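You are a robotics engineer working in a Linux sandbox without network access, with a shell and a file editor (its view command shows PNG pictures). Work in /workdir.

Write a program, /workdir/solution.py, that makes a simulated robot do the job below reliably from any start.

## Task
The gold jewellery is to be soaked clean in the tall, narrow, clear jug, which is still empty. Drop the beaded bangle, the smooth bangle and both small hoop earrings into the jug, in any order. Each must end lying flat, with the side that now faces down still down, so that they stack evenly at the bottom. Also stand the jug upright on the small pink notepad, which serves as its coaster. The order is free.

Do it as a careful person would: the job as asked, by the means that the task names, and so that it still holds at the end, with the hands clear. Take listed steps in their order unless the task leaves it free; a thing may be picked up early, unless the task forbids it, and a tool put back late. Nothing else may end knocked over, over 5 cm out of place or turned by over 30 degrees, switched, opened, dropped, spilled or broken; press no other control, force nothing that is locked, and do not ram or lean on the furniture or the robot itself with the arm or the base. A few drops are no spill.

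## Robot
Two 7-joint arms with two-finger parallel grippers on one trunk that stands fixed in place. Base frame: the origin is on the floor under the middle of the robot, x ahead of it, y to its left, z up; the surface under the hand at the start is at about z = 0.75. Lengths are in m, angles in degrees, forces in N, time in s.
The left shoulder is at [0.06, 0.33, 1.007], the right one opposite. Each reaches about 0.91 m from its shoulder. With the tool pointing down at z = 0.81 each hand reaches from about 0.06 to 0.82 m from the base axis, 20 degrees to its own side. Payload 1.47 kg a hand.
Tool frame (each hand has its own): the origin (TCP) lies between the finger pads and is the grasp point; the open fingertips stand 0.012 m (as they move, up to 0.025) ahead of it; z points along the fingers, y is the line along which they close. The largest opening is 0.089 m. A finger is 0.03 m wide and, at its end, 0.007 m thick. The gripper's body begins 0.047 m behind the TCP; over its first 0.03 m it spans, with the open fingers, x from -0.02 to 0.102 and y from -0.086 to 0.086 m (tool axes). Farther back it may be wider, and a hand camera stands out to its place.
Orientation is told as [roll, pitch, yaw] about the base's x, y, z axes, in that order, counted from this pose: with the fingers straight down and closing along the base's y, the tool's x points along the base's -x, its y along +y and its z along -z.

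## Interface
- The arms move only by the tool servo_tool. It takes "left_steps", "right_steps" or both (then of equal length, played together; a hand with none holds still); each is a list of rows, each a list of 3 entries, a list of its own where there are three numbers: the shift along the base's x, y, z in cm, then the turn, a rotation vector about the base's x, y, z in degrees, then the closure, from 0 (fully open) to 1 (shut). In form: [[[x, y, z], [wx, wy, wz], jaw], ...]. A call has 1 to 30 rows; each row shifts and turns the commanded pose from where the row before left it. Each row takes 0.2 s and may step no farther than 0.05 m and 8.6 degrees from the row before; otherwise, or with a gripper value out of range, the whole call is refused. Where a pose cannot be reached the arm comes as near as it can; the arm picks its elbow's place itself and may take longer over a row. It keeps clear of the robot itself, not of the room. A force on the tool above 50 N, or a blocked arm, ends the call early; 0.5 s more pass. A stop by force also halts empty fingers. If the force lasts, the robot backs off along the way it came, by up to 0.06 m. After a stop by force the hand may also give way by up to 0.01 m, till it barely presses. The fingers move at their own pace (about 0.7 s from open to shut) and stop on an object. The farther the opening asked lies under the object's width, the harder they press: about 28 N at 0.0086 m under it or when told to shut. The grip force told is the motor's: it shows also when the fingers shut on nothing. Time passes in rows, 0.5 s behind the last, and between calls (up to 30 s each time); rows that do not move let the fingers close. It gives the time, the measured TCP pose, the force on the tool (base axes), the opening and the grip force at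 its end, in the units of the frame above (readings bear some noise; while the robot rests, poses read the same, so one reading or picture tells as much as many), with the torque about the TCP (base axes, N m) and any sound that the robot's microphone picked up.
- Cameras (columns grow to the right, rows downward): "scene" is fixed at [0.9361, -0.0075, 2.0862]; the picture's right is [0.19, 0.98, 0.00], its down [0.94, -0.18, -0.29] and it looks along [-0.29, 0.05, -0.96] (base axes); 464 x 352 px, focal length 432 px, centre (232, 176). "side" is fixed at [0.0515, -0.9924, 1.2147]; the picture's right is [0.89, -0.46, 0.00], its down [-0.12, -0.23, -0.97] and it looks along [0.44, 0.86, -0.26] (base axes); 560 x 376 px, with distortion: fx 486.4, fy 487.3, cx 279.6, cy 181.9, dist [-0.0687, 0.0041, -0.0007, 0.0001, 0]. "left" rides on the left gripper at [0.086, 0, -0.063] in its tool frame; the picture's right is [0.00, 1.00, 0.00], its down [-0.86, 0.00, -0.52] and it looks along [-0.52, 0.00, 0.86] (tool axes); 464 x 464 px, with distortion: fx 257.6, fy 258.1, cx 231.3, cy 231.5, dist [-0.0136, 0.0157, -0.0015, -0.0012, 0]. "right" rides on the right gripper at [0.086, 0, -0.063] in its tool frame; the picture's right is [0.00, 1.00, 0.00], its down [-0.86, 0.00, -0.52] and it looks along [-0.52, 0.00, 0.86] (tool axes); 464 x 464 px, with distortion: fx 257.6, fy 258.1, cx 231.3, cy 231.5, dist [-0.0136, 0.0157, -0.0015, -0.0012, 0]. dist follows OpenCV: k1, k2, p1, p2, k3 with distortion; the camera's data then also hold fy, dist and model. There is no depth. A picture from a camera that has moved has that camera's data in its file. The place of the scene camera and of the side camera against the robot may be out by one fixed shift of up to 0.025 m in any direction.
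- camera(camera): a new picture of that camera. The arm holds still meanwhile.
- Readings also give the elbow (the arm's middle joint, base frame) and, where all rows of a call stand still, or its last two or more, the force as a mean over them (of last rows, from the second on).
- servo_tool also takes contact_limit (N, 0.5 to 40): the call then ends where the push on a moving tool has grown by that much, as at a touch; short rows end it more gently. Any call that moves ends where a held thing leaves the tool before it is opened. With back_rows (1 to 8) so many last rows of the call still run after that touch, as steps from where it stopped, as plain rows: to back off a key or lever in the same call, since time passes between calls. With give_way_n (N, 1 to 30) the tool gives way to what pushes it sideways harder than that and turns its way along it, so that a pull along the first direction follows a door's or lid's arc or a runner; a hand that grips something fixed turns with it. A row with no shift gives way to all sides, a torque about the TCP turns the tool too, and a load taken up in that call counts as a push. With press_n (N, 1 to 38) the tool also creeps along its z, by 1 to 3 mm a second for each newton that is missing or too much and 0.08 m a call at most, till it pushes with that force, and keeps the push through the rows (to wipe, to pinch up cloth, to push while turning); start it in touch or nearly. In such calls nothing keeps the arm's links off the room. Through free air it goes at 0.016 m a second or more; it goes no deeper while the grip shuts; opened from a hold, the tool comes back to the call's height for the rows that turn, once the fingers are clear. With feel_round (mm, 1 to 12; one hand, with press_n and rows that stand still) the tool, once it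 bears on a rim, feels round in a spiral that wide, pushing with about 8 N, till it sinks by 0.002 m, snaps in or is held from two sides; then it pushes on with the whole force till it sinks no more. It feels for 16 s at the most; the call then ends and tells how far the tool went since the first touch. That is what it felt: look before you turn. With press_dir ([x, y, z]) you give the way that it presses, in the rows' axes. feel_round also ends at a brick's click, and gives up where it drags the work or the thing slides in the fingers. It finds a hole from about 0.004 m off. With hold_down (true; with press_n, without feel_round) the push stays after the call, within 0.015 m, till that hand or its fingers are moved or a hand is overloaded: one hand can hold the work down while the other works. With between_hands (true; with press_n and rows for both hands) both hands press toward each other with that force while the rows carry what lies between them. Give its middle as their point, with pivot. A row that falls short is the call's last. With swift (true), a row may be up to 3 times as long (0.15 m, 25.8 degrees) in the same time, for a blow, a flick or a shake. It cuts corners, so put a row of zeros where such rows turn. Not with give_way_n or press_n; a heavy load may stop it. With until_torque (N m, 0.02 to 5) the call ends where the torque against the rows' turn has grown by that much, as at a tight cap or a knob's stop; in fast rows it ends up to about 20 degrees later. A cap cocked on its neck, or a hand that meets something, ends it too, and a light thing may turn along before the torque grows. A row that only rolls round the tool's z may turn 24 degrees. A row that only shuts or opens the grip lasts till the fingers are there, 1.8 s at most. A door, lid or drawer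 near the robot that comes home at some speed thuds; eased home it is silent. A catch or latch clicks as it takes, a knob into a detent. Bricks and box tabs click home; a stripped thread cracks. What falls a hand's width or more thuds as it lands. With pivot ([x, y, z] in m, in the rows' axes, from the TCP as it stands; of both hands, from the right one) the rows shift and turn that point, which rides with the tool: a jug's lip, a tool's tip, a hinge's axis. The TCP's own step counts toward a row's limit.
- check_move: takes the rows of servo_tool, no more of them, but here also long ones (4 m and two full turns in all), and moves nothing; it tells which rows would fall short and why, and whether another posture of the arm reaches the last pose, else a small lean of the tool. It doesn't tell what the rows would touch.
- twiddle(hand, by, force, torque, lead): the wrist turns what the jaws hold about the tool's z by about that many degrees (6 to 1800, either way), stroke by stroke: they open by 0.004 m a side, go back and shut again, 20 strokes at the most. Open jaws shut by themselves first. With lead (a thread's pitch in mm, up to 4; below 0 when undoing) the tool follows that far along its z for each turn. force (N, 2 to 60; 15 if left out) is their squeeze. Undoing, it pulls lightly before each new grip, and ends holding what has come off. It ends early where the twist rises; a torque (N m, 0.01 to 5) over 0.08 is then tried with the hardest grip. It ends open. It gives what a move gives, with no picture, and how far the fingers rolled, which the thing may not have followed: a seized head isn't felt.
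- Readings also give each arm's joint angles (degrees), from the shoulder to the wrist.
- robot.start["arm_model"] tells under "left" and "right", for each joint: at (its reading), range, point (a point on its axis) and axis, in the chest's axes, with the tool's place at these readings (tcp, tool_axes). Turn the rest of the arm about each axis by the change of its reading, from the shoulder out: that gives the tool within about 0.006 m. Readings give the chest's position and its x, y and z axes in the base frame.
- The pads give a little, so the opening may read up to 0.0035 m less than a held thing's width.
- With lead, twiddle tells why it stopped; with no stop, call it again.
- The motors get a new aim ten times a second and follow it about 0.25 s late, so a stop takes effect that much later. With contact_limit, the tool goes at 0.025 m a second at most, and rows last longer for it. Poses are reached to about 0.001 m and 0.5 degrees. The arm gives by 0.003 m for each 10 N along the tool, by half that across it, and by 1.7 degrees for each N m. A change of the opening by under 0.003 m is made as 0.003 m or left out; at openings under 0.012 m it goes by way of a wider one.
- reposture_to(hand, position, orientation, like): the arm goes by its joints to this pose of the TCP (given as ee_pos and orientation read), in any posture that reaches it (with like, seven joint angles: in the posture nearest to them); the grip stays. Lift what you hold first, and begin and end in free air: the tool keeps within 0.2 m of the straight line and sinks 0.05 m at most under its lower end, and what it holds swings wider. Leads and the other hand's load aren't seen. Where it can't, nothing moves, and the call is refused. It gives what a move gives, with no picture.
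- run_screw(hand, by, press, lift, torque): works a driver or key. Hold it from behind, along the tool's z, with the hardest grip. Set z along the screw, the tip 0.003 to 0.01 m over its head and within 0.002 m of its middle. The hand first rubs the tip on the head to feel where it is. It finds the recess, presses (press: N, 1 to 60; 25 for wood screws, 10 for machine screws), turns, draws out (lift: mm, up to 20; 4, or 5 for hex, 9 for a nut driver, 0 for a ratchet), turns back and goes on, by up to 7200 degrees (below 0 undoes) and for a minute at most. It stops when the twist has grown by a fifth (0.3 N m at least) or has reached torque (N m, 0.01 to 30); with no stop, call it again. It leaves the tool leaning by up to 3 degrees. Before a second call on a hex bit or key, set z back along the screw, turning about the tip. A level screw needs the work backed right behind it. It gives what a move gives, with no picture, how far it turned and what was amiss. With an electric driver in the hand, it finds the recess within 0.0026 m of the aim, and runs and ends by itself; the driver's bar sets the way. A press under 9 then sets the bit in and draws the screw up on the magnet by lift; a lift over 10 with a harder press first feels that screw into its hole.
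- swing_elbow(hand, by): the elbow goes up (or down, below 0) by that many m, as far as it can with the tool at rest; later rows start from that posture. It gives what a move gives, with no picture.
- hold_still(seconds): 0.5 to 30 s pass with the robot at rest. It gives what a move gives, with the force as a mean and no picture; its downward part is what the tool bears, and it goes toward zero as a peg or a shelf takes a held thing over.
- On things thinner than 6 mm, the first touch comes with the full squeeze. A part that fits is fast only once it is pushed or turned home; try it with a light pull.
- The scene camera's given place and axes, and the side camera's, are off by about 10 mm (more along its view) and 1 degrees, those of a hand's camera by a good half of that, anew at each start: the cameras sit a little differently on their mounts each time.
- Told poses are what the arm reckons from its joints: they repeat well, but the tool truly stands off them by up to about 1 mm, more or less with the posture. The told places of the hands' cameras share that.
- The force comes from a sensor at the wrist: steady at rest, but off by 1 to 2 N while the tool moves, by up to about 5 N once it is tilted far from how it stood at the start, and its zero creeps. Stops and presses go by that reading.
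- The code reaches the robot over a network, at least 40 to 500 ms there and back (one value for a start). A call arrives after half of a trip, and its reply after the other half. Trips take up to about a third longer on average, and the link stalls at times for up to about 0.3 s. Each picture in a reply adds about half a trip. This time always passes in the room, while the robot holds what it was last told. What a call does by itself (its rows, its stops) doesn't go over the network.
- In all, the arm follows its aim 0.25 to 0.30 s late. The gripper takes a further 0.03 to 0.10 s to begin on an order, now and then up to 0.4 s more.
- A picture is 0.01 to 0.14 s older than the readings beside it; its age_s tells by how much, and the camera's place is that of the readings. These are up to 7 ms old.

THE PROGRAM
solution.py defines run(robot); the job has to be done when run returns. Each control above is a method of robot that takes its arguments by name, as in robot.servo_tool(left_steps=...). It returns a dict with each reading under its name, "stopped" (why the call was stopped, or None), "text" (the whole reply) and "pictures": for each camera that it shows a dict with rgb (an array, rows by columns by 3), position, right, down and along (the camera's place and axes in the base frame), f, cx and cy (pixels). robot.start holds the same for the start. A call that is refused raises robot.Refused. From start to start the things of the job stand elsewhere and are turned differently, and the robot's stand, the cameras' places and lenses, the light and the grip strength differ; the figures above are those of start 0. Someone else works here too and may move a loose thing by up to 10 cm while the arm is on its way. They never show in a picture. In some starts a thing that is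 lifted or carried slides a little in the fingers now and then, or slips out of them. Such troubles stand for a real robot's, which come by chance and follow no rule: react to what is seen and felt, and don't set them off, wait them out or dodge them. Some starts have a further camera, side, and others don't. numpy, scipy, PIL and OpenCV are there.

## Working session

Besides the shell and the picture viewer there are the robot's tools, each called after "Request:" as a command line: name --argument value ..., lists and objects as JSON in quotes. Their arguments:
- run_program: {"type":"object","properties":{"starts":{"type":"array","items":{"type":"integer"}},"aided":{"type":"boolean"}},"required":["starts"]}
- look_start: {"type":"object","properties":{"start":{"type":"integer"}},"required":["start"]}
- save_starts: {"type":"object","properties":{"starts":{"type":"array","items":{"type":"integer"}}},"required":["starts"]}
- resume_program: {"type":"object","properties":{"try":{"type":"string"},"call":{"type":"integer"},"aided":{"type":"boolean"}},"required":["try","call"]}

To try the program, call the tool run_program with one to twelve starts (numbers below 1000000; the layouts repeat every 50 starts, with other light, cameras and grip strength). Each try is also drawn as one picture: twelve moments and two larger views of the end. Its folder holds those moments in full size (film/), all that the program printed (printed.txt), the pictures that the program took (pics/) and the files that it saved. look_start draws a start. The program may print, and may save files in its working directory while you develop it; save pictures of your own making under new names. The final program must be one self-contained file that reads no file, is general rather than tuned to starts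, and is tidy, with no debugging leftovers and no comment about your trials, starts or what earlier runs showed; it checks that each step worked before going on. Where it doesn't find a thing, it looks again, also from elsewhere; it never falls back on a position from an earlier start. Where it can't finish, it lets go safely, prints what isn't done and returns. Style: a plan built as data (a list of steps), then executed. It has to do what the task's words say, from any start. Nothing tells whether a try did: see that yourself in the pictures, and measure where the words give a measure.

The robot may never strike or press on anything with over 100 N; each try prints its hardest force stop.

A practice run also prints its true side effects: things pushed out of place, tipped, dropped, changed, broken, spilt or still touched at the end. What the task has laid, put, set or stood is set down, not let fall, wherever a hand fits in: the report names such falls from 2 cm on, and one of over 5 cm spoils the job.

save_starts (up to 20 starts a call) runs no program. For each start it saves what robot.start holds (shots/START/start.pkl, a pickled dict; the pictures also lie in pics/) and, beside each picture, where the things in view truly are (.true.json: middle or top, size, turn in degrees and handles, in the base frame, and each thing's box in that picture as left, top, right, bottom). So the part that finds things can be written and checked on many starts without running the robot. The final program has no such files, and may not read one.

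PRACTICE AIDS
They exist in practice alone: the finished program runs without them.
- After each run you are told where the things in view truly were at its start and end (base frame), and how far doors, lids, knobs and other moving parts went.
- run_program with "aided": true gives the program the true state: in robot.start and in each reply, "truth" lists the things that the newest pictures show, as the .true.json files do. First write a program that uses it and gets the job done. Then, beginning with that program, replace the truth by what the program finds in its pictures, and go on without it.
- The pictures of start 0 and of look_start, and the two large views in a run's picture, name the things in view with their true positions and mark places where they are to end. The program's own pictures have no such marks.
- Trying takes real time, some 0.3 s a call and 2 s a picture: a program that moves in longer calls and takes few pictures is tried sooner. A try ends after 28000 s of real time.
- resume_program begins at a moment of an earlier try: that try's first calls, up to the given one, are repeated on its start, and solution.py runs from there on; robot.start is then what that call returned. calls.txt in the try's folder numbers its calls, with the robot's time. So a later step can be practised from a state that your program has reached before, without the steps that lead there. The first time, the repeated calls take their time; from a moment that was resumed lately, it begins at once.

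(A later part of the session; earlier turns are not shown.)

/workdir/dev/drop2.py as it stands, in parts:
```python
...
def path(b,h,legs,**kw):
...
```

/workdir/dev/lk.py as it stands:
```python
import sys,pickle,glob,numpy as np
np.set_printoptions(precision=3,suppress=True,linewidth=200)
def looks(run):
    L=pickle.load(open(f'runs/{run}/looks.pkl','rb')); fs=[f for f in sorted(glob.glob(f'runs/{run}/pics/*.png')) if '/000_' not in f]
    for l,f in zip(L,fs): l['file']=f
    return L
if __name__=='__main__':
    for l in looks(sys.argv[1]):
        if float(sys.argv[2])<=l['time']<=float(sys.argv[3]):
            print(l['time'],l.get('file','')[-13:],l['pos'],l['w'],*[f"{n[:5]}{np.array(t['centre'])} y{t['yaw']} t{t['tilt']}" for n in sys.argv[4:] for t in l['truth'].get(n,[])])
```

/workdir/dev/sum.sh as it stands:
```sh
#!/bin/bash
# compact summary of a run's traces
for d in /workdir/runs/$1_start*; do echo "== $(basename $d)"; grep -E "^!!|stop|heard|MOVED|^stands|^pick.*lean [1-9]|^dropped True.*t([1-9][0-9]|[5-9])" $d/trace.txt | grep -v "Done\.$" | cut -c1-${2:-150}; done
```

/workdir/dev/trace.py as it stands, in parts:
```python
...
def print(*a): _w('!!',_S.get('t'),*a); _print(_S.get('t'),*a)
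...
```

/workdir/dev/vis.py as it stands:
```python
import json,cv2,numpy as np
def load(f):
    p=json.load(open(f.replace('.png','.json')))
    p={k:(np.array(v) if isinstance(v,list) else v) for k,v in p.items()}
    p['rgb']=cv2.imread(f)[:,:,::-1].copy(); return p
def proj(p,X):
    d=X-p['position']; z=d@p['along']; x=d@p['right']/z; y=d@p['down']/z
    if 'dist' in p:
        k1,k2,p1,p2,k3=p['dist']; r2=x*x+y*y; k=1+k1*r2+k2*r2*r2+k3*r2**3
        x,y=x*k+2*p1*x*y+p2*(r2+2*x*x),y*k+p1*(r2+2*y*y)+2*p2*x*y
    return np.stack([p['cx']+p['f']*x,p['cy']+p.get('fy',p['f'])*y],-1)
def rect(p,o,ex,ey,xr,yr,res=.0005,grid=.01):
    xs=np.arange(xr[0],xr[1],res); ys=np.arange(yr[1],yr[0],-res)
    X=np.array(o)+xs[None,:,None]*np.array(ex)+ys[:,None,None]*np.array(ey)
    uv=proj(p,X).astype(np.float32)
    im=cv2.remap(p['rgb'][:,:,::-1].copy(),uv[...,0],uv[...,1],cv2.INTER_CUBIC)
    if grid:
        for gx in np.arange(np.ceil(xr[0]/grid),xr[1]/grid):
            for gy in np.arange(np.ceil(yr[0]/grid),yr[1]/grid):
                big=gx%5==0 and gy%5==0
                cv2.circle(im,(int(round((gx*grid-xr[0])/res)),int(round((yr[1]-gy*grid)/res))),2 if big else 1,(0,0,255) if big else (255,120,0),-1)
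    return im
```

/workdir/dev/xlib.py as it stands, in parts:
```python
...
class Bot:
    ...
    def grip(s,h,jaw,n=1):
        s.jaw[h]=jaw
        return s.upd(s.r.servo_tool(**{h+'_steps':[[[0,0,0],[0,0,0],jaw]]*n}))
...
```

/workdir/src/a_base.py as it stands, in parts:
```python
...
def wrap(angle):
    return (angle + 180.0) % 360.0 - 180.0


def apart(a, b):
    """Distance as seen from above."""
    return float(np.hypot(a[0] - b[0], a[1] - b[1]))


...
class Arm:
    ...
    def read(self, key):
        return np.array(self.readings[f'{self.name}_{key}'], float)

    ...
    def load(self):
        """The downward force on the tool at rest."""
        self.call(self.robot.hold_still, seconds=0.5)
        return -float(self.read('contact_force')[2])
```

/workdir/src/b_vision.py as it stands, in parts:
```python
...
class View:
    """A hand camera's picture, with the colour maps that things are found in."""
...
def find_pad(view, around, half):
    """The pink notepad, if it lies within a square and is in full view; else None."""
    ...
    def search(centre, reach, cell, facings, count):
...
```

```bash
cd /workdir && for d in runs/0{2[0-9],3[0-9]}_start*; do [ -f $d/trace.txt ] || continue; python3 - "$d" <<'EOF'
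import sys,re
d=sys.argv[1]; L=open(d+'/trace.txt').read().split('\n'); pick=grip=held=''
for l in L:
    if l.startswith('pick'): pick=l
    if l.startswith('  grip'): grip=l
    if l.startswith('  held'): held=l
    if l.startswith('dropped True') and 'beaded' in pick:
        m=re.search(r'side (\S+) lean (\S+)',pick)
        print(d[5:],m and m[2],[g for g in grip.split() if '/' in g][-1:],held.split()[-1],'|',' '.join(l.split()[4:]))
EOF
done | cut -c1-200; ls runs/025_start127; head -c 900 runs/025_start127/printed.txt
```

```text
030_start0 0 ['72.8/3.7'] -1,-1,8 | h(20,17,2)t0 h(-18,-19,2)t0 p(3,1,7)t0 b(-1,-1,16)t1
031_start1 0 ['74.4/2.4'] -1,-3,7 | h(3,-33,2)t0 h(-0,28,2)t0 p(3,1,7)t0 b(-10,-8,14)t12
031_start11 0 ['76.3/1.6'] 4,-1,8 | h(-16,17,2)t0 p(3,-2,5)t4 b(6,-1,14)t5
031_start12 0 ['72.2/1.6'] 0,0,8 | h(20,19,2)t0 h(-16,-19,2)t0 p(1,0,7)t0 b(0,0,16)t0
031_start17 0 ['77.0/2.0'] -1,-1,7 | h(10,-19,2)t0 h(-17,31,2)t0 p(6,-14,3)t180 b(-1,-1,11)t2
031_start18 0 ['74.4/2.4'] -1,-0,8 | p(5,2,3)t0 b(-9,-0,10)t8
031_start22 0 ['76.2/8.5'] -0,-1,7 | h(34,3,2)t0 h(-25,0,2)t0 p(2,0,7)t0 b(-1,-1,16)t0
031_start25 0 ['76.5/1.7'] 3,2,8 | h(-27,3,2)t0 p(1,-0,5)t5 b(5,4,13)t5
031_start3 0 ['76.8/1.9'] 0,1,8 | h(-29,-4,2)t0 h(33,8,2)t0 p(0,-0,7)t0 b(0,1,16)t0
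031_start31 0 ['72.0/5.8'] -2,-2,7 | p(15,11,3)t0 b(-12,-3,10)t7
031_start34 0 ['76.8/1.8'] 1,-0,7 | h(-26,-6,2)t0 p(12,-5,5)t176 b(-1,12,12)t11
031_start4 0 ['75.6/2.0'] 0,-2,8 | h(8,20,2)t0 p(10,1,5)t4 b(-13,-6,11)t10
036_start18 0 ['72.0/2.0'] 1,-1,8 | h(-33,-9,2)t0 p(2,1,5)t4 b(1,-1,14)t4
036_start22 0 ['76.5/1.8'] 1,-0,8 | h(-31,3,2)t0 p(1,2,5)t4 b(2,-0,14)t4
036_start34 0 ['76.2/2.4'] 2,1,8 | h(-32,-7,2)t0 h(25,3,2)t0 p(1,1,7)t0 b(2,1,16)t0
037_start22 0 ['76.8/1.7'] -0,-1,7 | h(-15,-25,2)t0 h(17,27,2)t0 p(-0,0,7)t0 b(-0,-1,16)t0
037_start31 0 ['76.0/1.7'] 0,-3,8 | h(-21,27,2)t0 h(13,-19,2)t0 p(0,-3,7)t0 b(-10,-12,14)t16
037_start7 0 ['74.8/2.8'] 2,-0,7 | h(7,-28,2)t0 h(-10,28,2)t0 p(1,-0,7)t0 b(2,-0,16)t0
038_start1 0 ['76.4/3.3'] -1,-4,7 | h(1,-33,2)t0 h(4,31,2)t0 p(-6,-13,7)t180 b(3,0,14)t8
038_start11 0 ['75.2/2.0'] 1,-2,7 | h(-27,-9,2)t0 h(27,9,2)t0 p(1,-1,7)t0 b(1,-2,16)t0
038_start18 0 ['74.0/1.9'] 1,0,7 | h(22,-10,2)t0 h(-22,11,2)t0 p(1,-1,7)t0 b(1,-1,16)t0
038_start22 0 ['76.8/2.0'] -3,-2,7 | h(-10,-23,2)t0 h(12,29,2)t0 p(1,4,7)t0 b(-13,-9,14)t11
038_start4 0 ['75.9/7.3'] 0,-0,8 | h(26,5,2)t0 h(-26,-5,2)t0 p(0,-0,7)t0 b(0,-0,16)t0
038_start9 0 ['74.5/2.1'] -3,-3,7 | h(26,9,2)t0 h(-28,-11,2)t0 p(-7,-4,7)t0 b(-2,-3,16)t2
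calls.txt
film
film.png
pics
printed.txt
solution.py
EFPB 0.019
   STOPPED 16.0 stopped in row 4 (left hand): the force on the tool changed by as much as w [0.3835, 0.0402, 0.7734] [0.1, 0.0, 1.0]
   STOPPED 20.7 stopped in row 1 (left hand): the held thing left the tool; the commanded p [0.3839, 0.0403, 0.7744] [-0.1, 0.0, 3.2]
54 [0.0 0.6 1.8] @(18,0)t0 -> h(33,-7,2)t0
   STOPPED 43.3 stopped in row 4 (left hand): the force on the tool changed by as much as w [0.5564, 0.22, 0.7734] [0.1, -0.3, 0.6]
116 [0.0 0.6 2.1] @(-20,1)t1 -> h(-25,1,2)t0 h(33,-7,2)t0
   STOPPED 69.3 stopped in row 4 (left hand): the force on the tool changed by as much as w [0.4251, 0.2891, 0.7667] [0.3, -0.4, 1.2]
9 [0.0 0.6 2.2] @(0,-1)t0 -> h(-29,1,2)t0 h(34,-7,2)t0 p(19,-3,5)t4
   STOPPED 94.7 stopped in row 4 (left hand): the force on the tool changed by as much as w [0.6039, 0.1116, 0.7634] [0.0, -0.2, 1.0]
29 [0.0 0.6 1.0] @(0,0)t0 -> h(-31,2,2)t0 h(34,-7,2)t
```

```bash
cd /workdir && for d in runs/02[0-6]_start*; do echo "$(basename $d | sed 's/_start/\//') $(head -1 $d/printed.txt | cut -c1-30) :: $(grep -- '->' $d/printed.txt | tail -1 | sed 's/.*->//' | cut -c1-110)"; done
```

```text
020/27 repo right [ -4. -35.   0. 123 ::  [  30.  -10.    0.   97.   -0.   92. -130.] err 0.0 dt 1.8
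020/69 repo right [ -4. -35.  -0. 123 ::  [  30.  -10.    0.   97.    0.   92. -130.] err 0.0 dt 1.7
021/27 repo right [ -4. -35.   0. 123 ::  [  30.  -10.    0.   97.   -0.   92. -130.] err 0.0 dt 1.8
021/77 repo right [ -4. -35.   0. 123 ::  [  34.  -10.   -3.   97.   -1.   92. -129.] err 0.0 dt 1.8
022/127 PBEF ::  h(-9,2,5)t12 h(3,0,2)t0 p(-1,0,3)t0 b(1,2,11)t1
022/177 BPEF ::  h(3,-1,2)t0 p(1,-2,14)t0 b(2,0,5)t0
023/227 PBEF :: 
023/277 PBEF ::  h(10,-8,6)t3 h(8,1,2)t0 p(8,-1,3)t0 b(9,-1,11)t0
023/327 EFPB ::  h(15,5,6)t166 h(-2,20,2)t180 p(2,1,6)t6 b(0,1,15)t6
023/377 BPEF :: 
023/427 BPEF ::  h(-8,1,5)t11 h(7,3,2)t0 p(2,1,14)t1 b(0,0,5)t0
023/477 EFBP ::  h(34,0,2)t180
023/527 BPEF ::  h(-1,5,2)t0 h(-2,-38,12)t142 p(-1,0,14)t0 b(-2,1,5)t0
023/577 BPEF ::  h(-7,-4,5)t11 h(7,2,2)t0 p(0,0,14)t0 b(-1,0,5)t0
024/177 hF90 [0.4 N3 F28]LOST [0.6 N2  :: 
024/277 hF90 [0.3 N2 F28]LOST [0.4 N2  :: 
024/327 hF90 [0.2 N4 F28]-1.5t89 [0.2  :: 
024/477 hF90 [-0.0 N3 F28]LOST [-0.1 N :: 
024/527 hF90 [0.3 N3 F28]2.2t0 [0.1 N3 :: 
025/127 EFPB 0.019 ::  h(-31,2,2)t0 h(34,-7,2)t0 p(19,-2,5)t4 b(0,-7,12)t5
025/177 EFPB 0.019 ::  h(-21,0,2)t0 h(22,1,2)t0 p(0,0,7)t0 b(0,0,16)t0
025/227 EFPB 0.019 ::  h(-18,8,-6)t180
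025/277 EFPB 0.024 ::  h(-33,-1,2)t0 h(30,-3,2)t0 p(0,0,7)t0 b(0,0,16)t0
025/327 EFPB 0.024 ::  h(-28,-2,2)t0 h(29,-1,2)t0 p(0,-1,7)t0 b(0,0,16)t0
025/377 EFPB 0.024 ::  h(4,-30,2)t0 p(2,5,5)t4 b(1,2,14)t3
025/427 EFPB 0.024 ::  h(-35,-4,2)t0 h(34,-1,2)t0 p(0,-1,7)t0 b(0,0,16)t0
025/477 EFBP 0.019 ::  h(-22,1,2)t0 h(28,-4,2)t0 p(0,0,18)t0 b(1,2,10)t0
025/527 EFPB 0.024 ::  h(-28,-2,2)t0 h(25,0,2)t0 p(1,-1,7)t0 b(-1,1,16)t1
025/577 EFPB 0.024 ::  h(-28,0,2)t0 h(25,0,2)t0 p(-1,0,7)t0 b(0,1,16)t0
025/627 EFPB 0.024 ::  h(-30,0,2)t0 h(26,3,2)t0 p(1,0,7)t0 b(1,0,16)t0
025/677 EFBP 0.024 ::  h(-31,0,2)t0 h(27,-1,2)t0 p(0,-2,18)t1 b(0,0,10)t0
026/27 plain bangle :: 
026/427 beaded bangle :: 
026/527 beaded bangle :: 
026/577 beaded bangle :: 
```

```bash
cd /workdir && head -8 runs/038_start22/trace.txt | cut -c1-150; head -34 runs/038_start11/trace.txt | cut -c1-150; grep -E "^pick|touch|!!" runs/038_start18/trace.txt | cut -c1-120; grep -E "load|down|handle" runs/038_start1/trace.txt | cut -c1-120
```

```text
survey t 20.7 views 3 ['b3(-1,0)', 's3(-1,0)', 'h3(-0,-0)', 'h3(-2,0)'] jug [0.604 0.052] -140 pad [ 0.837 -0.21 ]
  jug right [0.604 0.053] err -1,0 0 q0.93 gold 0
  unloaded 0.1
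  load t 44.9 -0.6 w 6.1 tq [-0.17  0.02 -0.02] true tilt 3 [0.588, 0.028, 0.858]
  down True 0.9771
!! 49.0 bring the jug within reach: the jug slipped in the fingers
survey t 69.9 views 3 ['b3(-1,0)', 's3(-1,0)', 'h3(-0,0)', 'h3(-2,0)'] jug [0.609 0.038] -139 pad [ 0.835 -0.203]
  jug right [0.609 0.038] err -1,0 0 q0.94 gold 0
survey t 20.7 views 3 ['b3(-1,-2)', 's3(-1,-1)', 'h3(-3,-1)', 'h2(-0,-2)'] jug [ 0.609 -0.168] 177 pad [0.858 0.085]
  jug right [ 0.61  -0.171] err -1,-0 0 q1.00 gold 0
  unloaded -0.4
  load t 40.7 8.3 w 6.1 tq [-0.32  0.08  0.  ] true tilt 4 [0.587, -0.177, 0.88]
  down True 0.9539
rim right t 50.2 [ 0.61 -0.22  0.98] [ 0.53 -0.16  0.98] 4
  jug right [ 0.511 -0.138] err -1,-1 0 q1.00 gold 8
  jug left [ 0.51  -0.138] err -2,-1 0 q1.00 gold 0
pick hoop earring [0.65  0.203] left side -120 lean 0 cost 0.190 t 58.3
  sight ba -2,-0 seen -2,0 -1 tilt 0 ho q0.85 post 0.013
  sight ba -2,-1 seen -3,1 -3 tilt 0 ho q0.89 post 0.113
  touch -2,-1,-2 /10 F [0.3 0.5 0.4] tq [-0.06  0.05 -0.01]
  grip 32.4/25.1 32.0/1.5 32.0/4.8 z 0.7742 Fz 1.1
  held t 81.7 F 4.1 off 6,2,0 err -2,-1,1 true tilt 0 from jug 136,338,-194
  held t 85.8 F 5.0 off 7,1,0 err -2,1,0 true tilt 0 from jug 4,19,37
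  held t 87.5 F 4.6 off 6,1,-0 err -2,1,0 true tilt 0 from jug 30,93,4
  touch -2,1,12 /10 F [0.7 0.2 0. ] tq [-0.03  0.09  0.  ]
!! 98.2 drop the first hoop earring into the jug: the jug has moved
  jug left [ 0.491 -0.212] err -0,-2 0 q0.88 gold 0
dropped False t 106.5 
survey t 122.5 views 3 ['b3(-1,-2)', 's3(-1,-2)', 'h3(-2,-2)', 'h2(-1,-3)'] jug [ 0.49  -0.213] -133 pad [0.862 0.085]
  jug right [ 0.49  -0.212] err -1,-1 0 q0.79 gold 0
  unloaded -0.2
  load t 144.3 8.2 w 6.1 tq [-0.34  0.08 -0.  ] true tilt 4 [0.481, -0.234, 0.881]
  down True 0.954
rim right t 154.2 [ 0.52 -0.25  0.98] [ 0.53 -0.16  0.98] 2
  jug right [ 0.51  -0.138] err -1,-2 -1 q1.00 gold 7
  jug left [ 0.51  -0.138] err -1,-2 -1 q1.00 gold 0
pick hoop earring [0.646 0.199] left side 180 lean 0 cost 0.121 t 162.5
  sight ba -2,-1 seen -2,-1 -4 tilt 0 ho q0.83 post 0.018
  sight ba -2,-1 seen -3,1 -1 tilt 0 ho q0.86 post 0.050
  touch -0,2,-3 /10 F [0.1 0.5 0.5] tq [-0.05  0.05  0.  ]
  grip 35.6/25.1 35.6/6.5 z 0.7742 Fz 1.2
  held t 187.9 F 5.7 off 1,0,-0 err -2,1,0 true tilt 0 from jug 136,336,-194
!! 50.1 bring the jug within reach: the jug slipped in the fingers
pick hoop earring [0.727 0.251] left side 150 lean 0 cost 0.536 t 113.3
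  touch -0,-1,141 /10 F [-0.2 -0.5  0.5] tq [0.06 0.02 0.  ]
!! 130.8 drop the first hoop earring into the jug: the hand met something above the hoop earring
pick hoop earring [0.571 0.154] left side -20 lean 0 cost 0.000 t 158.5
  touch 4,2,0 /10 F [ 0.1 -0.3  0.4] tq [ 0.06  0.01 -0.01]
pick hoop earring [0.728 0.251] left side -30 lean 0 cost 0.562 t 192.6
  touch 6,-3,166 /10 F [ 0.  -0.2  0.3] tq [ 0.01 -0.03 -0.01]
!! 209.2 drop the second hoop earring into the jug: the hand met something above the hoop earring
pick hoop earring [0.728 0.251] left side 20 lean 52 cost 0.611 t 235.7
  touch 3,-4,-1 /10 F [-0.1 -0.3  0.6] tq [0.06 0.04 0.05]
pick smooth bangle [0.453 0.191] left side -20 lean 0 cost 0.000 t 274.5
  touch 0,1,2 /10 F [ 0.6 -0.6  0.5] tq [ 0.11  0.08 -0.02]
pick beaded bangle [0.672 0.275] left side -150 lean 0 cost 0.456 t 316.7
  touch 2,3,-4 /10 F [ 0.3 -0.4  0.5] tq [ 0.08  0.05 -0.02]
!! 432.8 Done.
  unloaded -0.0
  load t 44.3 8.3 w 6.0 tq [-0.35  0.11 -0.01] true tilt 4 [0.394, 0.082, 0.88]
  down True 0.9538
handle w 0.0136 off 0,-0,1 F 27.1 unloaded -0.1
  load t 259.7 8.7 w 13.2 tq [ 0.03 -0.62  0.02] true tilt 0 [0.5, 0.006, 0.88]
  load t 265.9 8.6 w 13.2 tq [ 0.01 -0.64  0.01] true tilt 0 [0.596, 0.037, 0.881]
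  load t 272.1 8.6 w 13.2 tq [-0.01 -0.63  0.02] true tilt 1 [0.642, 0.052, 0.883]
  load t 277.7 8.6 w 13.2 tq [-0.02 -0.65  0.02] true tilt 0 [0.69, 0.067, 0.882]
  load t 283.1 8.6 w 13.2 tq [ 0.   -0.61  0.01] true tilt 0 [0.737, 0.082, 0.881]
  load t 287.8 8.6 w 13.2 tq [-0.   -0.61  0.01] true tilt 1 [0.767, 0.092, 0.882]
  down True 0.9032
```

Request:
run_program --starts '[2,5,6,8,10,13,19,25,33,36,37,39]' --aided true

```text
start 2: the program ran to its end; ended at 264 s after 175 calls; force stops 0; side effects: none; picture: runs/039_start2/film.png
truly, at the start (base frame, m): beaded bangle middle [0.523, 0.131, 0.755], turned -147.0 degrees; jug top [0.384, -0.095, 0.758], turned -10.0 degrees; plain bangle middle [0.467, 0.317, 0.753], turned 111.0 degrees; hoop earring middle [0.586, 0.266, 0.752], turned -84.0 degrees; hoop earring middle [0.429, 0.218, 0.752], turned -109.0 degrees; water jug middle [0.408, -0.099, 0.855], turned -10.0 degrees; spiral notepad middle [0.792, 0.014, 0.754], turned -144.0 degrees; trinket dish middle [0.593, 0.365, 0.759], turned 0.0 degrees; scented candle middle [0.718, 0.247, 0.806], turned -40.0 degrees; scented candle middle [0.762, 0.342, 0.806], turned 0.0 degrees; round tray middle [0.775, 0.288, 0.757], turned 0.0 degrees
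truly, at the end (base frame, m): beaded bangle middle [0.802, 0.028, 0.78], turned -134.0 degrees; jug top [0.799, 0.02, 0.767], turned -105.0 degrees; plain bangle middle [0.796, 0.005, 0.774], turned 31.0 degrees; hoop earring middle [0.773, 0.015, 0.769], turned 179.0 degrees; hoop earring middle [0.833, 0.016, 0.769], turned -4.0 degrees; water jug middle [0.792, -0.003, 0.864], turned -105.0 degrees; spiral notepad middle [0.792, 0.014, 0.754], turned -144.0 degrees; notebook cover middle [0.44, -0.473, 0.757], turned to 0.0 degrees (shut 178.0, open 0.0); green pen middle [0.463, -0.564, 0.763], turned -1.0 degrees; ribbon marker middle [0.305, -0.546, 0.733]; open notebook middle [0.44, -0.625, 0.755], turned 0.0 degrees
truly, parts that move: notebook cover turns from 178 (shut) to 0 (open) degrees: 0 at the start, 0 to 0 on the way, 0 at the end
263.9 Done.
['stands True t 260.4 floor 0.759 jug-pad 6,6 tilt 0 h(-25,-5,11)t0 h(35,-4,11)t0 p(-2,-15,16)t0 b(4,8,22)t167']

start 5: the program ran to its end; ended at 325 s after 162 calls; force stops 0; side effects: none; picture: runs/039_start5/film.png
truly, at the start (base frame, m): beaded bangle middle [0.542, 0.224, 0.755], turned 82.0 degrees; jug top [0.63, 0.036, 0.758], turned 37.0 degrees; plain bangle middle [0.425, 0.266, 0.753], turned -155.0 degrees; hoop earring middle [0.627, 0.25, 0.752], turned 0.0 degrees; hoop earring middle [0.401, 0.099, 0.752], turned -78.0 degrees; water jug middle [0.649, 0.051, 0.855], turned 37.0 degrees; spiral notepad middle [0.643, -0.155, 0.754], turned 139.0 degrees; trinket dish middle [0.593, 0.365, 0.759], turned 0.0 degrees; scented candle middle [0.718, 0.247, 0.806], turned -40.0 degrees
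truly, at the end (base frame, m): beaded bangle middle [0.646, -0.154, 0.783], turned 71.0 degrees; jug top [0.646, -0.158, 0.767], turned -139.0 degrees; plain bangle middle [0.647, -0.156, 0.774], turned -169.0 degrees; hoop earring middle [0.674, -0.161, 0.769], turned -7.0 degrees; hoop earring middle [0.618, -0.152, 0.769], turned 168.0 degrees; water jug middle [0.628, -0.174, 0.864], turned -139.0 degrees; spiral notepad middle [0.643, -0.155, 0.754], turned 139.0 degrees; notebook cover middle [0.44, -0.473, 0.757], turned to 0.0 degrees (shut 178.0, open 0.0); green pen middle [0.463, -0.564, 0.763], turned -1.0 degrees; ribbon marker middle [0.305, -0.546, 0.733]; open notebook middle [0.44, -0.625, 0.755], turned 0.0 degrees
truly, parts that move: notebook cover turns from 178 (shut) to 0 (open) degrees: 0 at the start, 0 to 0 on the way, 0 at the end
324.7 Done.
['stands True t 320.0 floor 0.759 jug-pad 3,-3 tilt 0 h(28,-3,11)t0 h(-28,6,11)t0 p(1,2,16)t0 b(-0,4,25)t0']

start 6: the program ran to its end; ended at 249 s after 160 calls; force stops 0; side effects: none; picture: runs/039_start6/film.png
truly, at the start (base frame, m): beaded bangle middle [0.572, 0.275, 0.755], turned 0.0 degrees; jug top [0.419, 0.001, 0.758], turned -96.0 degrees; plain bangle middle [0.417, 0.323, 0.753], turned 26.0 degrees; hoop earring middle [0.56, 0.186, 0.752], turned 8.0 degrees; hoop earring middle [0.325, 0.138, 0.752], turned 61.0 degrees; water jug middle [0.416, -0.023, 0.855], turned -96.0 degrees; spiral notepad middle [0.605, 0.057, 0.754], turned 96.0 degrees; trinket dish middle [0.593, 0.365, 0.759], turned 0.0 degrees; scented candle middle [0.718, 0.247, 0.806], turned -40.0 degrees; scented candle middle [0.762, 0.342, 0.806], turned 0.0 degrees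; round tray middle [0.775, 0.288, 0.757], turned 0.0 degrees; scented candle middle [0.815, 0.268, 0.8], turned -75.0 degrees
truly, at the end (base frame, m): beaded bangle middle [0.598, 0.058, 0.783], turned -21.0 degrees; jug top [0.598, 0.058, 0.767], turned -120.0 degrees; plain bangle middle [0.599, 0.058, 0.774], turned 10.0 degrees; hoop earring middle [0.625, 0.05, 0.769], turned -9.0 degrees; hoop earring middle [0.569, 0.067, 0.769], turned 165.0 degrees; water jug middle [0.586, 0.037, 0.864], turned -120.0 degrees; spiral notepad middle [0.605, 0.057, 0.754], turned 96.0 degrees; notebook cover middle [0.44, -0.473, 0.757], turned to 0.0 degrees (shut 178.0, open 0.0); green pen middle [0.463, -0.564, 0.763], turned -1.0 degrees; ribbon marker middle [0.305, -0.546, 0.733]; open notebook middle [0.44, -0.625, 0.755], turned 0.0 degrees
truly, parts that move: notebook cover turns from 178 (shut) to 0 (open) degrees: 0 at the start, 0 to 0 on the way, 0 at the end
248.9 Done.
['stands True t 245.1 floor 0.759 jug-pad -7,1 tilt 0 h(27,-8,11)t0 h(-29,9,11)t0 p(1,0,16)t0 b(0,0,25)t0']

start 8: the program ran to its end; ended at 327 s after 176 calls; force stops 0; side effects: none; picture: runs/039_start8/film.png
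truly, at the start (base frame, m): beaded bangle middle [0.634, 0.188, 0.755], turned 20.0 degrees; jug top [0.682, -0.118, 0.758], turned -5.0 degrees; plain bangle middle [0.519, 0.321, 0.753], turned 144.0 degrees; hoop earring middle [0.535, 0.204, 0.752], turned 177.0 degrees; hoop earring middle [0.461, 0.061, 0.752], turned -130.0 degrees; water jug middle [0.706, -0.12, 0.855], turned -5.0 degrees; spiral notepad middle [0.894, -0.143, 0.754], turned -98.0 degrees; trinket dish middle [0.693, 0.365, 0.759], turned 0.0 degrees; notebook cover middle [0.54, -0.473, 0.757], turned to 0.0 degrees (shut 178.0, open 0.0); scented candle middle [0.818, 0.247, 0.806], turned -40.0 degrees
truly, at the end (base frame, m): beaded bangle middle [0.894, -0.144, 0.778], turned 10.0 degrees; jug top [0.893, -0.143, 0.767], turned -143.0 degrees; plain bangle middle [0.91, -0.142, 0.77], turned 136.0 degrees; hoop earring middle [0.861, -0.134, 0.769], turned 163.0 degrees; hoop earring middle [0.916, -0.145, 0.769], turned -8.0 degrees; water jug middle [0.873, -0.157, 0.864], turned -143.0 degrees; spiral notepad middle [0.894, -0.143, 0.754], turned -98.0 degrees; ribbon marker middle [0.405, -0.546, 0.733]; notebook cover middle [0.54, -0.473, 0.757], turned to 0.0 degrees (shut 178.0, open 0.0); green pen middle [0.563, -0.564, 0.763], turned -1.0 degrees
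truly, parts that move: notebook cover turns from 178 (shut) to 0 (open) degrees: 0 at the start, 0 to 0 on the way, 0 at the end
326.6 Done.
['stands True t 321.5 floor 0.759 jug-pad -2,0 tilt 0 h(-31,9,11)t0 h(24,-2,11)t0 p(18,1,12)t0 b(2,-1,20)t2']

start 10: the program ran to its end; ended at 330 s after 195 calls; force stops 0; side effects: none; picture: runs/039_start10/film.png
truly, at the start (base frame, m): beaded bangle middle [0.622, 0.275, 0.755], turned 0.0 degrees; jug top [0.55, 0.05, 0.758], turned 0.0 degrees; plain bangle middle [0.463, 0.293, 0.753], turned 80.0 degrees; hoop earring middle [0.59, 0.16, 0.752], turned 169.0 degrees; hoop earring middle [0.476, 0.157, 0.752], turned 132.0 degrees; water jug middle [0.574, 0.05, 0.855], turned 0.0 degrees; spiral notepad middle [0.608, -0.122, 0.754], turned -141.0 degrees; trinket dish middle [0.643, 0.365, 0.759], turned 0.0 degrees
truly, at the end (base frame, m): beaded bangle middle [0.607, -0.122, 0.783], turned -30.0 degrees; jug top [0.607, -0.122, 0.767], turned -134.0 degrees; plain bangle middle [0.607, -0.122, 0.774], turned 36.0 degrees; hoop earring middle [0.587, -0.1, 0.769], turned 127.0 degrees; hoop earring middle [0.626, -0.145, 0.769], turned -57.0 degrees; water jug middle [0.59, -0.139, 0.864], turned -134.0 degrees; spiral notepad middle [0.608, -0.122, 0.754], turned -141.0 degrees; notebook cover middle [0.49, -0.473, 0.757], turned to 0.0 degrees (shut 178.0, open 0.0); ribbon marker middle [0.355, -0.546, 0.733]; green pen middle [0.513, -0.564, 0.763], turned -1.0 degrees; open notebook middle [0.49, -0.625, 0.755], turned 0.0 degrees
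truly, parts that move: notebook cover turns from 178 (shut) to 0 (open) degrees: 0 at the start, 0 to 0 on the way, 0 at the end
42.8 bring the jug within reach: the rim was missed
94.7 bring the jug within reach: the jug slipped in the fingers
329.7 Done.
['stands True t 325.9 floor 0.759 jug-pad -1,0 tilt 0 h(-20,22,11)t0 h(19,-23,11)t0 p(0,-0,16)t0 b(0,-0,25)t0']

start 13: the program ran to its end; ended at 288 s after 170 calls; force stops 0; side effects: none; picture: runs/039_start13/film.png
truly, at the start (base frame, m): beaded bangle middle [0.584, 0.296, 0.755], turned -84.0 degrees; jug top [0.628, 0.003, 0.758], turned -86.0 degrees; plain bangle middle [0.42, 0.303, 0.753], turned -101.0 degrees; hoop earring middle [0.586, 0.211, 0.752], turned 27.0 degrees; hoop earring middle [0.45, 0.178, 0.752], turned -95.0 degrees; water jug middle [0.63, -0.021, 0.855], turned -86.0 degrees; spiral notepad middle [0.85, 0.017, 0.754], turned 6.0 degrees; trinket dish middle [0.643, 0.415, 0.759], turned 0.0 degrees; scented candle middle [0.768, 0.297, 0.806], turned -40.0 degrees
truly, at the end (base frame, m): beaded bangle middle [0.853, 0.02, 0.783], turned -81.0 degrees; jug top [0.853, 0.02, 0.767], turned -131.0 degrees; plain bangle middle [0.853, 0.02, 0.774], turned -105.0 degrees; hoop earring middle [0.882, 0.035, 0.769], turned 68.0 degrees; hoop earring middle [0.832, 0.011, 0.769], turned -151.0 degrees; water jug middle [0.837, 0.002, 0.864], turned -131.0 degrees; spiral notepad middle [0.85, 0.017, 0.754], turned 5.0 degrees; ribbon marker middle [0.355, -0.496, 0.733]; green pen middle [0.513, -0.514, 0.763], turned -1.0 degrees; notebook cover middle [0.49, -0.423, 0.757], turned to 0.0 degrees (shut 178.0, open 0.0); open notebook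 middle [0.49, -0.575, 0.755], turned 0.0 degrees
truly, parts that move: notebook cover turns from 178 (shut) to 0 (open) degrees: 0 at the start, 0 to 0 on the way, 0 at the end
288.3 Done.
['stands True t 284.1 floor 0.759 jug-pad 3,3 tilt 0 h(29,15,11)t0 h(-21,-9,11)t0 p(0,-0,16)t0 b(0,-0,25)t0']

start 19: the program ran to its end; ended at 375 s after 236 calls; force stops 0; side effects: none; picture: runs/039_start19/film.png
truly, at the start (base frame, m): beaded bangle middle [0.593, 0.176, 0.755], turned 89.0 degrees; jug top [0.569, -0.083, 0.758], turned 151.0 degrees; plain bangle middle [0.41, 0.15, 0.753], turned -17.0 degrees; hoop earring middle [0.501, 0.166, 0.752], turned -64.0 degrees; hoop earring middle [0.405, 0.014, 0.752], turned -76.0 degrees; water jug middle [0.548, -0.071, 0.855], turned 151.0 degrees; spiral notepad middle [0.789, -0.03, 0.754], turned -120.0 degrees; trinket dish middle [0.643, 0.365, 0.759], turned 0.0 degrees; notebook cover middle [0.49, -0.473, 0.757], turned to 0.0 degrees (shut 178.0, open 0.0); scented candle middle [0.768, 0.247, 0.806], turned -40.0 degrees
truly, at the end (base frame, m): beaded bangle middle [0.794, -0.03, 0.783], turned 89.0 degrees; jug top [0.792, -0.029, 0.767], turned -133.0 degrees; plain bangle middle [0.793, -0.029, 0.774], turned -16.0 degrees; hoop earring middle [0.809, -0.058, 0.769], turned -67.0 degrees; hoop earring middle [0.78, -0.005, 0.769], turned 121.0 degrees; water jug middle [0.776, -0.046, 0.864], turned -133.0 degrees; spiral notepad middle [0.789, -0.03, 0.754], turned -120.0 degrees; notebook cover middle [0.49, -0.473, 0.757], turned to 0.0 degrees (shut 178.0, open 0.0); ribbon marker middle [0.355, -0.546, 0.733]; green pen middle [0.513, -0.564, 0.763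], turned -1.0 degrees; open notebook middle [0.49, -0.625, 0.755], turned 0.0 degrees
truly, parts that move: notebook cover turns from 178 (shut) to 0 (open) degrees: 0 at the start, 0 to 0 on the way, 0 at the end
113.3 drop the first hoop earring into the jug: the jug has moved
375.3 Done.
['stands True t 371.6 floor 0.759 jug-pad 3,2 tilt 0 h(17,-30,11)t0 h(-12,23,11)t0 p(1,-1,16)t0 b(2,-2,25)t0']

start 25: the program ran to its end; ended at 349 s after 206 calls; force stops 0; side effects: none; picture: runs/039_start25/film.png
truly, at the start (base frame, m): beaded bangle middle [0.605, 0.149, 0.755], turned -53.0 degrees; plain bangle middle [0.422, 0.279, 0.753], turned 67.0 degrees; hoop earring middle [0.52, 0.334, 0.752], turned -167.0 degrees; hoop earring middle [0.451, -0.007, 0.752], turned 172.0 degrees; water jug middle [0.582, -0.031, 0.855], turned 108.0 degrees; spiral notepad middle [0.885, -0.011, 0.754], turned 56.0 degrees; trinket dish middle [0.643, 0.365, 0.759], turned 0.0 degrees
truly, at the end (base frame, m): beaded bangle middle [0.885, -0.003, 0.783], turned -53.0 degrees; jug top [0.88, -0.008, 0.767], turned -134.0 degrees; plain bangle middle [0.885, -0.004, 0.774], turned 55.0 degrees; hoop earring middle [0.859, 0.006, 0.769], turned 164.0 degrees; hoop earring middle [0.915, -0.014, 0.769], turned -12.0 degrees; water jug middle [0.864, -0.026, 0.864], turned -134.0 degrees; spiral notepad middle [0.885, -0.011, 0.754], turned 56.0 degrees; notebook cover middle [0.49, -0.473, 0.757], turned to 0.0 degrees (shut 178.0, open 0.0); ribbon marker middle [0.355, -0.546, 0.733]; green pen middle [0.513, -0.564, 0.763], turned -1.0 degrees; open notebook middle [0.49, -0.625, 0.755], turned 0.0 degrees
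truly, parts that move: notebook cover turns from 178 (shut) to 0 (open) degrees: 0 at the start, 0 to 0 on the way, 0 at the end
252.8 stand the jug on the notepad: the jug slipped in the fingers
348.6 Done.
['stands True t 344.9 floor 0.759 jug-pad -4,2 tilt 0 h(-22,15,11)t0 h(34,-5,11)t0 p(4,5,16)t0 b(4,6,25)t0']

start 33: the program ran to its end; ended at 238 s after 151 calls; force stops 0; side effects: none; picture: runs/039_start33/film.png
truly, at the start (base frame, m): beaded bangle middle [0.549, 0.189, 0.755], turned -69.0 degrees; jug top [0.606, -0.02, 0.758], turned 117.0 degrees; plain bangle middle [0.435, 0.318, 0.753], turned -77.0 degrees; hoop earring middle [0.649, 0.259, 0.752], turned 70.0 degrees; hoop earring middle [0.409, 0.193, 0.752], turned 136.0 degrees; water jug middle [0.595, 0.001, 0.855], turned 117.0 degrees; spiral notepad middle [0.794, 0.049, 0.754], turned -22.0 degrees; trinket dish middle [0.643, 0.365, 0.759], turned 0.0 degrees
truly, at the end (base frame, m): beaded bangle middle [0.79, 0.039, 0.782], turned 12.0 degrees; jug top [0.788, 0.042, 0.767], turned -152.0 degrees; plain bangle middle [0.796, 0.035, 0.774], turned 12.0 degrees; hoop earring middle [0.761, 0.055, 0.769], turned 161.0 degrees; hoop earring middle [0.814, 0.029, 0.769], turned -31.0 degrees; water jug middle [0.767, 0.03, 0.864], turned -152.0 degrees; spiral notepad middle [0.794, 0.049, 0.754], turned -22.0 degrees; notebook cover middle [0.49, -0.473, 0.757], turned to 0.0 degrees (shut 178.0, open 0.0); ribbon marker middle [0.355, -0.546, 0.733]; green pen middle [0.513, -0.564, 0.763], turned -1.0 degrees; open notebook middle [0.49, -0.625, 0.755], turned 0.0 degrees
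truly, parts that move: notebook cover turns from 178 (shut) to 0 (open) degrees: 0 at the start, 0 to 0 on the way, 0 at the end
238.2 Done.
['stands True t 233.9 floor 0.759 jug-pad -6,-8 tilt 0 h(-27,14,11)t0 h(26,-12,11)t0 p(8,-6,16)t0 b(2,-2,24)t4']

start 36: the program ran to its end; ended at 377 s after 186 calls; force stops 0; side effects: none; picture: runs/039_start36/film.png
truly, at the start (base frame, m): beaded bangle middle [0.647, 0.238, 0.755], turned 179.0 degrees; jug top [0.526, -0.119, 0.758], turned 13.0 degrees; plain bangle middle [0.446, 0.307, 0.753], turned 116.0 degrees; hoop earring middle [0.727, 0.25, 0.752], turned 0.0 degrees; hoop earring middle [0.433, 0.183, 0.752], turned 66.0 degrees; water jug middle [0.549, -0.114, 0.855], turned 13.0 degrees; spiral notepad middle [0.764, -0.176, 0.754], turned -135.0 degrees; trinket dish middle [0.693, 0.365, 0.759], turned 0.0 degrees
truly, at the end (base frame, m): beaded bangle middle [0.77, -0.178, 0.783], turned 158.0 degrees; jug top [0.769, -0.175, 0.767], turned -143.0 degrees; plain bangle middle [0.77, -0.178, 0.774], turned 99.0 degrees; hoop earring middle [0.793, -0.185, 0.769], turned -7.0 degrees; hoop earring middle [0.742, -0.156, 0.769], turned 130.0 degrees; water jug middle [0.75, -0.19, 0.864], turned -143.0 degrees; spiral notepad middle [0.764, -0.176, 0.754], turned -135.0 degrees; ribbon marker middle [0.405, -0.546, 0.733]; notebook cover middle [0.54, -0.473, 0.757], turned to 0.0 degrees (shut 178.0, open 0.0); green pen middle [0.563, -0.564, 0.763], turned -1.0 degrees
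truly, parts that move: notebook cover turns from 178 (shut) to 0 (open) degrees: 0 at the start, 0 to 0 on the way, 0 at the end
58.9 bring the jug within reach: the jug slipped in the fingers
376.8 Done.
['stands True t 372.1 floor 0.759 jug-pad 5,0 tilt 0 h(24,-9,11)t0 h(-27,20,11)t0 p(1,-2,16)t0 b(1,-2,25)t0']

start 37: the program ran to its end; ended at 235 s after 146 calls; force stops 0; side effects: none; picture: runs/039_start37/film.png
truly, at the start (base frame, m): beaded bangle middle [0.592, 0.203, 0.755], turned -9.0 degrees; jug top [0.435, -0.118, 0.758], turned -124.0 degrees; plain bangle middle [0.496, 0.331, 0.753], turned -88.0 degrees; hoop earring middle [0.677, 0.25, 0.752], turned 0.0 degrees; hoop earring middle [0.409, 0.342, 0.752], turned -107.0 degrees; water jug middle [0.421, -0.138, 0.855], turned -124.0 degrees; spiral notepad middle [0.661, -0.126, 0.754], turned -116.0 degrees; trinket dish middle [0.643, 0.365, 0.759], turned 0.0 degrees; scented candle middle [0.768, 0.247, 0.806], turned -40.0 degrees
truly, at the end (base frame, m): beaded bangle middle [0.679, -0.125, 0.783], turned -10.0 degrees; jug top [0.677, -0.125, 0.767], turned -137.0 degrees; plain bangle middle [0.677, -0.125, 0.774], turned -96.0 degrees; hoop earring middle [0.701, -0.133, 0.769], turned -4.0 degrees; hoop earring middle [0.652, -0.116, 0.769], turned 157.0 degrees; water jug middle [0.66, -0.141, 0.864], turned -137.0 degrees; spiral notepad middle [0.661, -0.126, 0.754], turned -116.0 degrees; notebook cover middle [0.49, -0.473, 0.757], turned to 0.0 degrees (shut 178.0, open 0.0); ribbon marker middle [0.355, -0.546, 0.733]; green pen middle [0.513, -0.564, 0.763], turned -1.0 degrees; open notebook middle [0.49, -0.625, 0.755], turned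 0.0 degrees
truly, parts that move: notebook cover turns from 178 (shut) to 0 (open) degrees: 0 at the start, 0 to 0 on the way, 0 at the end
234.6 Done.
['stands True t 230.9 floor 0.759 jug-pad 17,1 tilt 0 h(23,-8,11)t0 h(-26,9,11)t0 p(-1,-0,16)t0 b(1,-0,25)t1']

start 39: the program ran to its end; ended at 286 s after 174 calls; force stops 0; side effects: none; picture: runs/039_start39/film.png
truly, at the start (base frame, m): beaded bangle middle [0.622, 0.275, 0.755], turned 0.0 degrees; jug top [0.534, -0.128, 0.758], turned 41.0 degrees; plain bangle middle [0.545, 0.153, 0.753], turned -177.0 degrees; hoop earring middle [0.655, 0.115, 0.752], turned 14.0 degrees; hoop earring middle [0.403, -0.059, 0.752], turned -50.0 degrees; water jug middle [0.552, -0.112, 0.855], turned 41.0 degrees; spiral notepad middle [0.868, -0.153, 0.754], turned 103.0 degrees; notebook cover middle [0.49, -0.473, 0.757], turned to 0.0 degrees (shut 178.0, open 0.0)
truly, at the end (base frame, m): beaded bangle middle [0.879, -0.131, 0.783], turned -42.0 degrees; jug top [0.878, -0.132, 0.767], turned -142.0 degrees; plain bangle middle [0.878, -0.131, 0.774], turned 145.0 degrees; hoop earring middle [0.907, -0.148, 0.769], turned -22.0 degrees; hoop earring middle [0.852, -0.118, 0.769], turned 154.0 degrees; water jug middle [0.859, -0.147, 0.864], turned -142.0 degrees; spiral notepad middle [0.868, -0.153, 0.754], turned 103.0 degrees; notebook cover middle [0.49, -0.473, 0.757], turned to 0.0 degrees (shut 178.0, open 0.0); ribbon marker middle [0.355, -0.546, 0.733]; green pen middle [0.513, -0.564, 0.763], turned -1.0 degrees; open notebook middle [0.49, -0.625, 0.755], turned 0.0 degrees
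truly, parts that move: notebook cover turns from 178 (shut) to 0 (open) degrees: 0 at the start, 0 to 0 on the way, 0 at the end
285.5 Done.
['stands True t 281.5 floor 0.759 jug-pad 10,21 tilt 0 h(29,-16,11)t0 h(-26,14,11)t0 p(0,1,16)t0 b(1,1,25)t0']
```

```bash
cd /workdir; dev/sum.sh 039 170 | grep -v "^stands"
```

```text
== 039_start10
!! 42.8 bring the jug within reach: the rim was missed
  carry stop 90.1 [ 0.5324 -0.0432  0.9772] [-0.4 -0.2 -8.1] [ 0.05 -0.39  0.01] 0.0061 3 [0.487, -0.058, 0.874] stopped in row 29 (right hand): the force on the tool cha
!! 94.7 bring the jug within reach: the jug slipped in the fingers
   stop 139.1 left stopped in row 1 (left hand): the held thing left the tool; the comman [0.5889 0.1592 0.7744]
   stop 220.0 left stopped in row 1 (left hand): the held thing left the tool; the comman [0.4628 0.292  0.7697]
== 039_start13
   stop 88.7 left stopped in row 1 (left hand): the held thing left the tool; the comman [0.5866 0.2106 0.7755]
== 039_start19
   stop 96.5 left stopped in row 1 (left hand): the held thing left the tool; the comman [0.502  0.1648 0.7749]
!! 113.3 drop the first hoop earring into the jug: the jug has moved
== 039_start2
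dropped True t 187.8 h(7,-25,2)t0 h(1,35,2)t0 p(15,-1,7)t0 b(-8,3,13)t167
== 039_start25
  carry stop 245.0 [ 0.6096 -0.1099  0.9208] [ 0.8 -0.3 -8.8] [-0.36  0.41  0.07] 0.0141 4 [0.643, -0.071, 0.876] stopped in row 4 (right hand): the force on the tool cha
!! 252.8 stand the jug on the notepad: the jug slipped in the fingers
== 039_start33
   stop 84.3 left stopped in row 1 (left hand): the held thing left the tool; the comman [0.407  0.1953 0.7744]
   stop 164.3 left stopped in row 1 (left hand): the held thing left the tool; the comman [0.5489 0.1885 0.7672]
== 039_start36
  carry stop 53.5 [ 0.5574 -0.0684  0.9768] [ 0.1  0.  -8.2] [ 0.3  -0.09  0.01] 0.006 4 [0.555, -0.108, 0.873] stopped in row 10 (right hand): the force on the tool chan
!! 58.9 bring the jug within reach: the jug slipped in the fingers
== 039_start37
== 039_start39
   stop 202.7 left stopped in row 1 (left hand): the held thing left the tool; the comman [0.6226 0.274  0.7666]
== 039_start5
== 039_start6
   stop 167.3 left stopped in row 1 (left hand): the held thing left the tool; the comman [0.5731 0.2746 0.7667]
== 039_start8
   stop 102.5 left stopped in row 1 (left hand): the held thing left the tool; the comman [0.5324 0.2038 0.7745]
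   stop 144.3 left stopped in row 1 (left hand): the held thing left the tool; the comman [0.4585 0.0601 0.7747]
   stop 230.5 left stopped in row 1 (left hand): the held thing left the tool; the comman [0.6337 0.1873 0.7672]
```

```bash
cd /workdir && cat > /tmp/t.py <<'EOF'
import sys; sys.path[:0]=['/workdir','/workdir/dev']
from vis import load
from lk import looks
exec(open('src/a_base.py').read()+open('src/b_vision.py').read())
im=[]
for s in (39,37,33,2,6):
    L=looks(f'039_start{s}'); n=max(i for i,l in enumerate(L) if l['arm']=='left')
    row=[]
    for l in L[n+1:]:
        v=View(load(l['file']),l['mount']); t=l['truth']['spiral notepad'][0]; p=find_pad(v,t['centre'],.11)
        row.append(f"z{l['pos'][2]:.2f}:"+('None' if p is None else f"{((p.centre-t['centre'])[:2]*1000).round()} {wrap(2*(p.facing-t['yaw']))/2:.0f} q{p.quality:.2f}"))
        if p is not None and apart(p.centre,t['centre'])>.012: im.append(cv2.imread(l['file']))
    print(s,*row)
cv2.imwrite('/tmp/m.png',np.hstack(im[:3]))
EOF
python3 /tmp/t.py
```

```text
39 z1.06:[-3.  2.] -1 q0.26 z1.05:[-2.  2.] -1 q0.06 z0.92:None z0.92:[13. 18.] 61 q0.08 z0.92:None z0.92:None z0.92:None z1.05:None
37 z1.06:[15.  0.] 0 q0.25 z1.05:[15.  5.] 0 q0.16 z0.92:None z0.92:None z0.92:None z0.92:None z1.05:None
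33 z1.06:[10.  7.] 0 q0.38 z1.05:[5. 3.] 0 q0.33 z0.92:[-8. -8.] -2 q0.19 z0.92:[-7. -3.] -2 q0.24 z0.92:None z0.92:None z1.05:None
2 z1.06:[7. 3.] -2 q0.26 z1.05:None z1.05:None z0.92:None z0.92:None z0.92:None z0.92:None z1.05:None
6 z1.06:[-8.  0.] 0 q0.12 z1.05:[-7.  0.] 0 q0.08 z1.05:[-2.  0.] 0 q0.08 z0.92:None z0.92:[1. 5.] 6 q0.08 z0.92:[-2.  0.] 0 q0.14 z0.92:None z0.92:None z1.05:None z1.05:None
```

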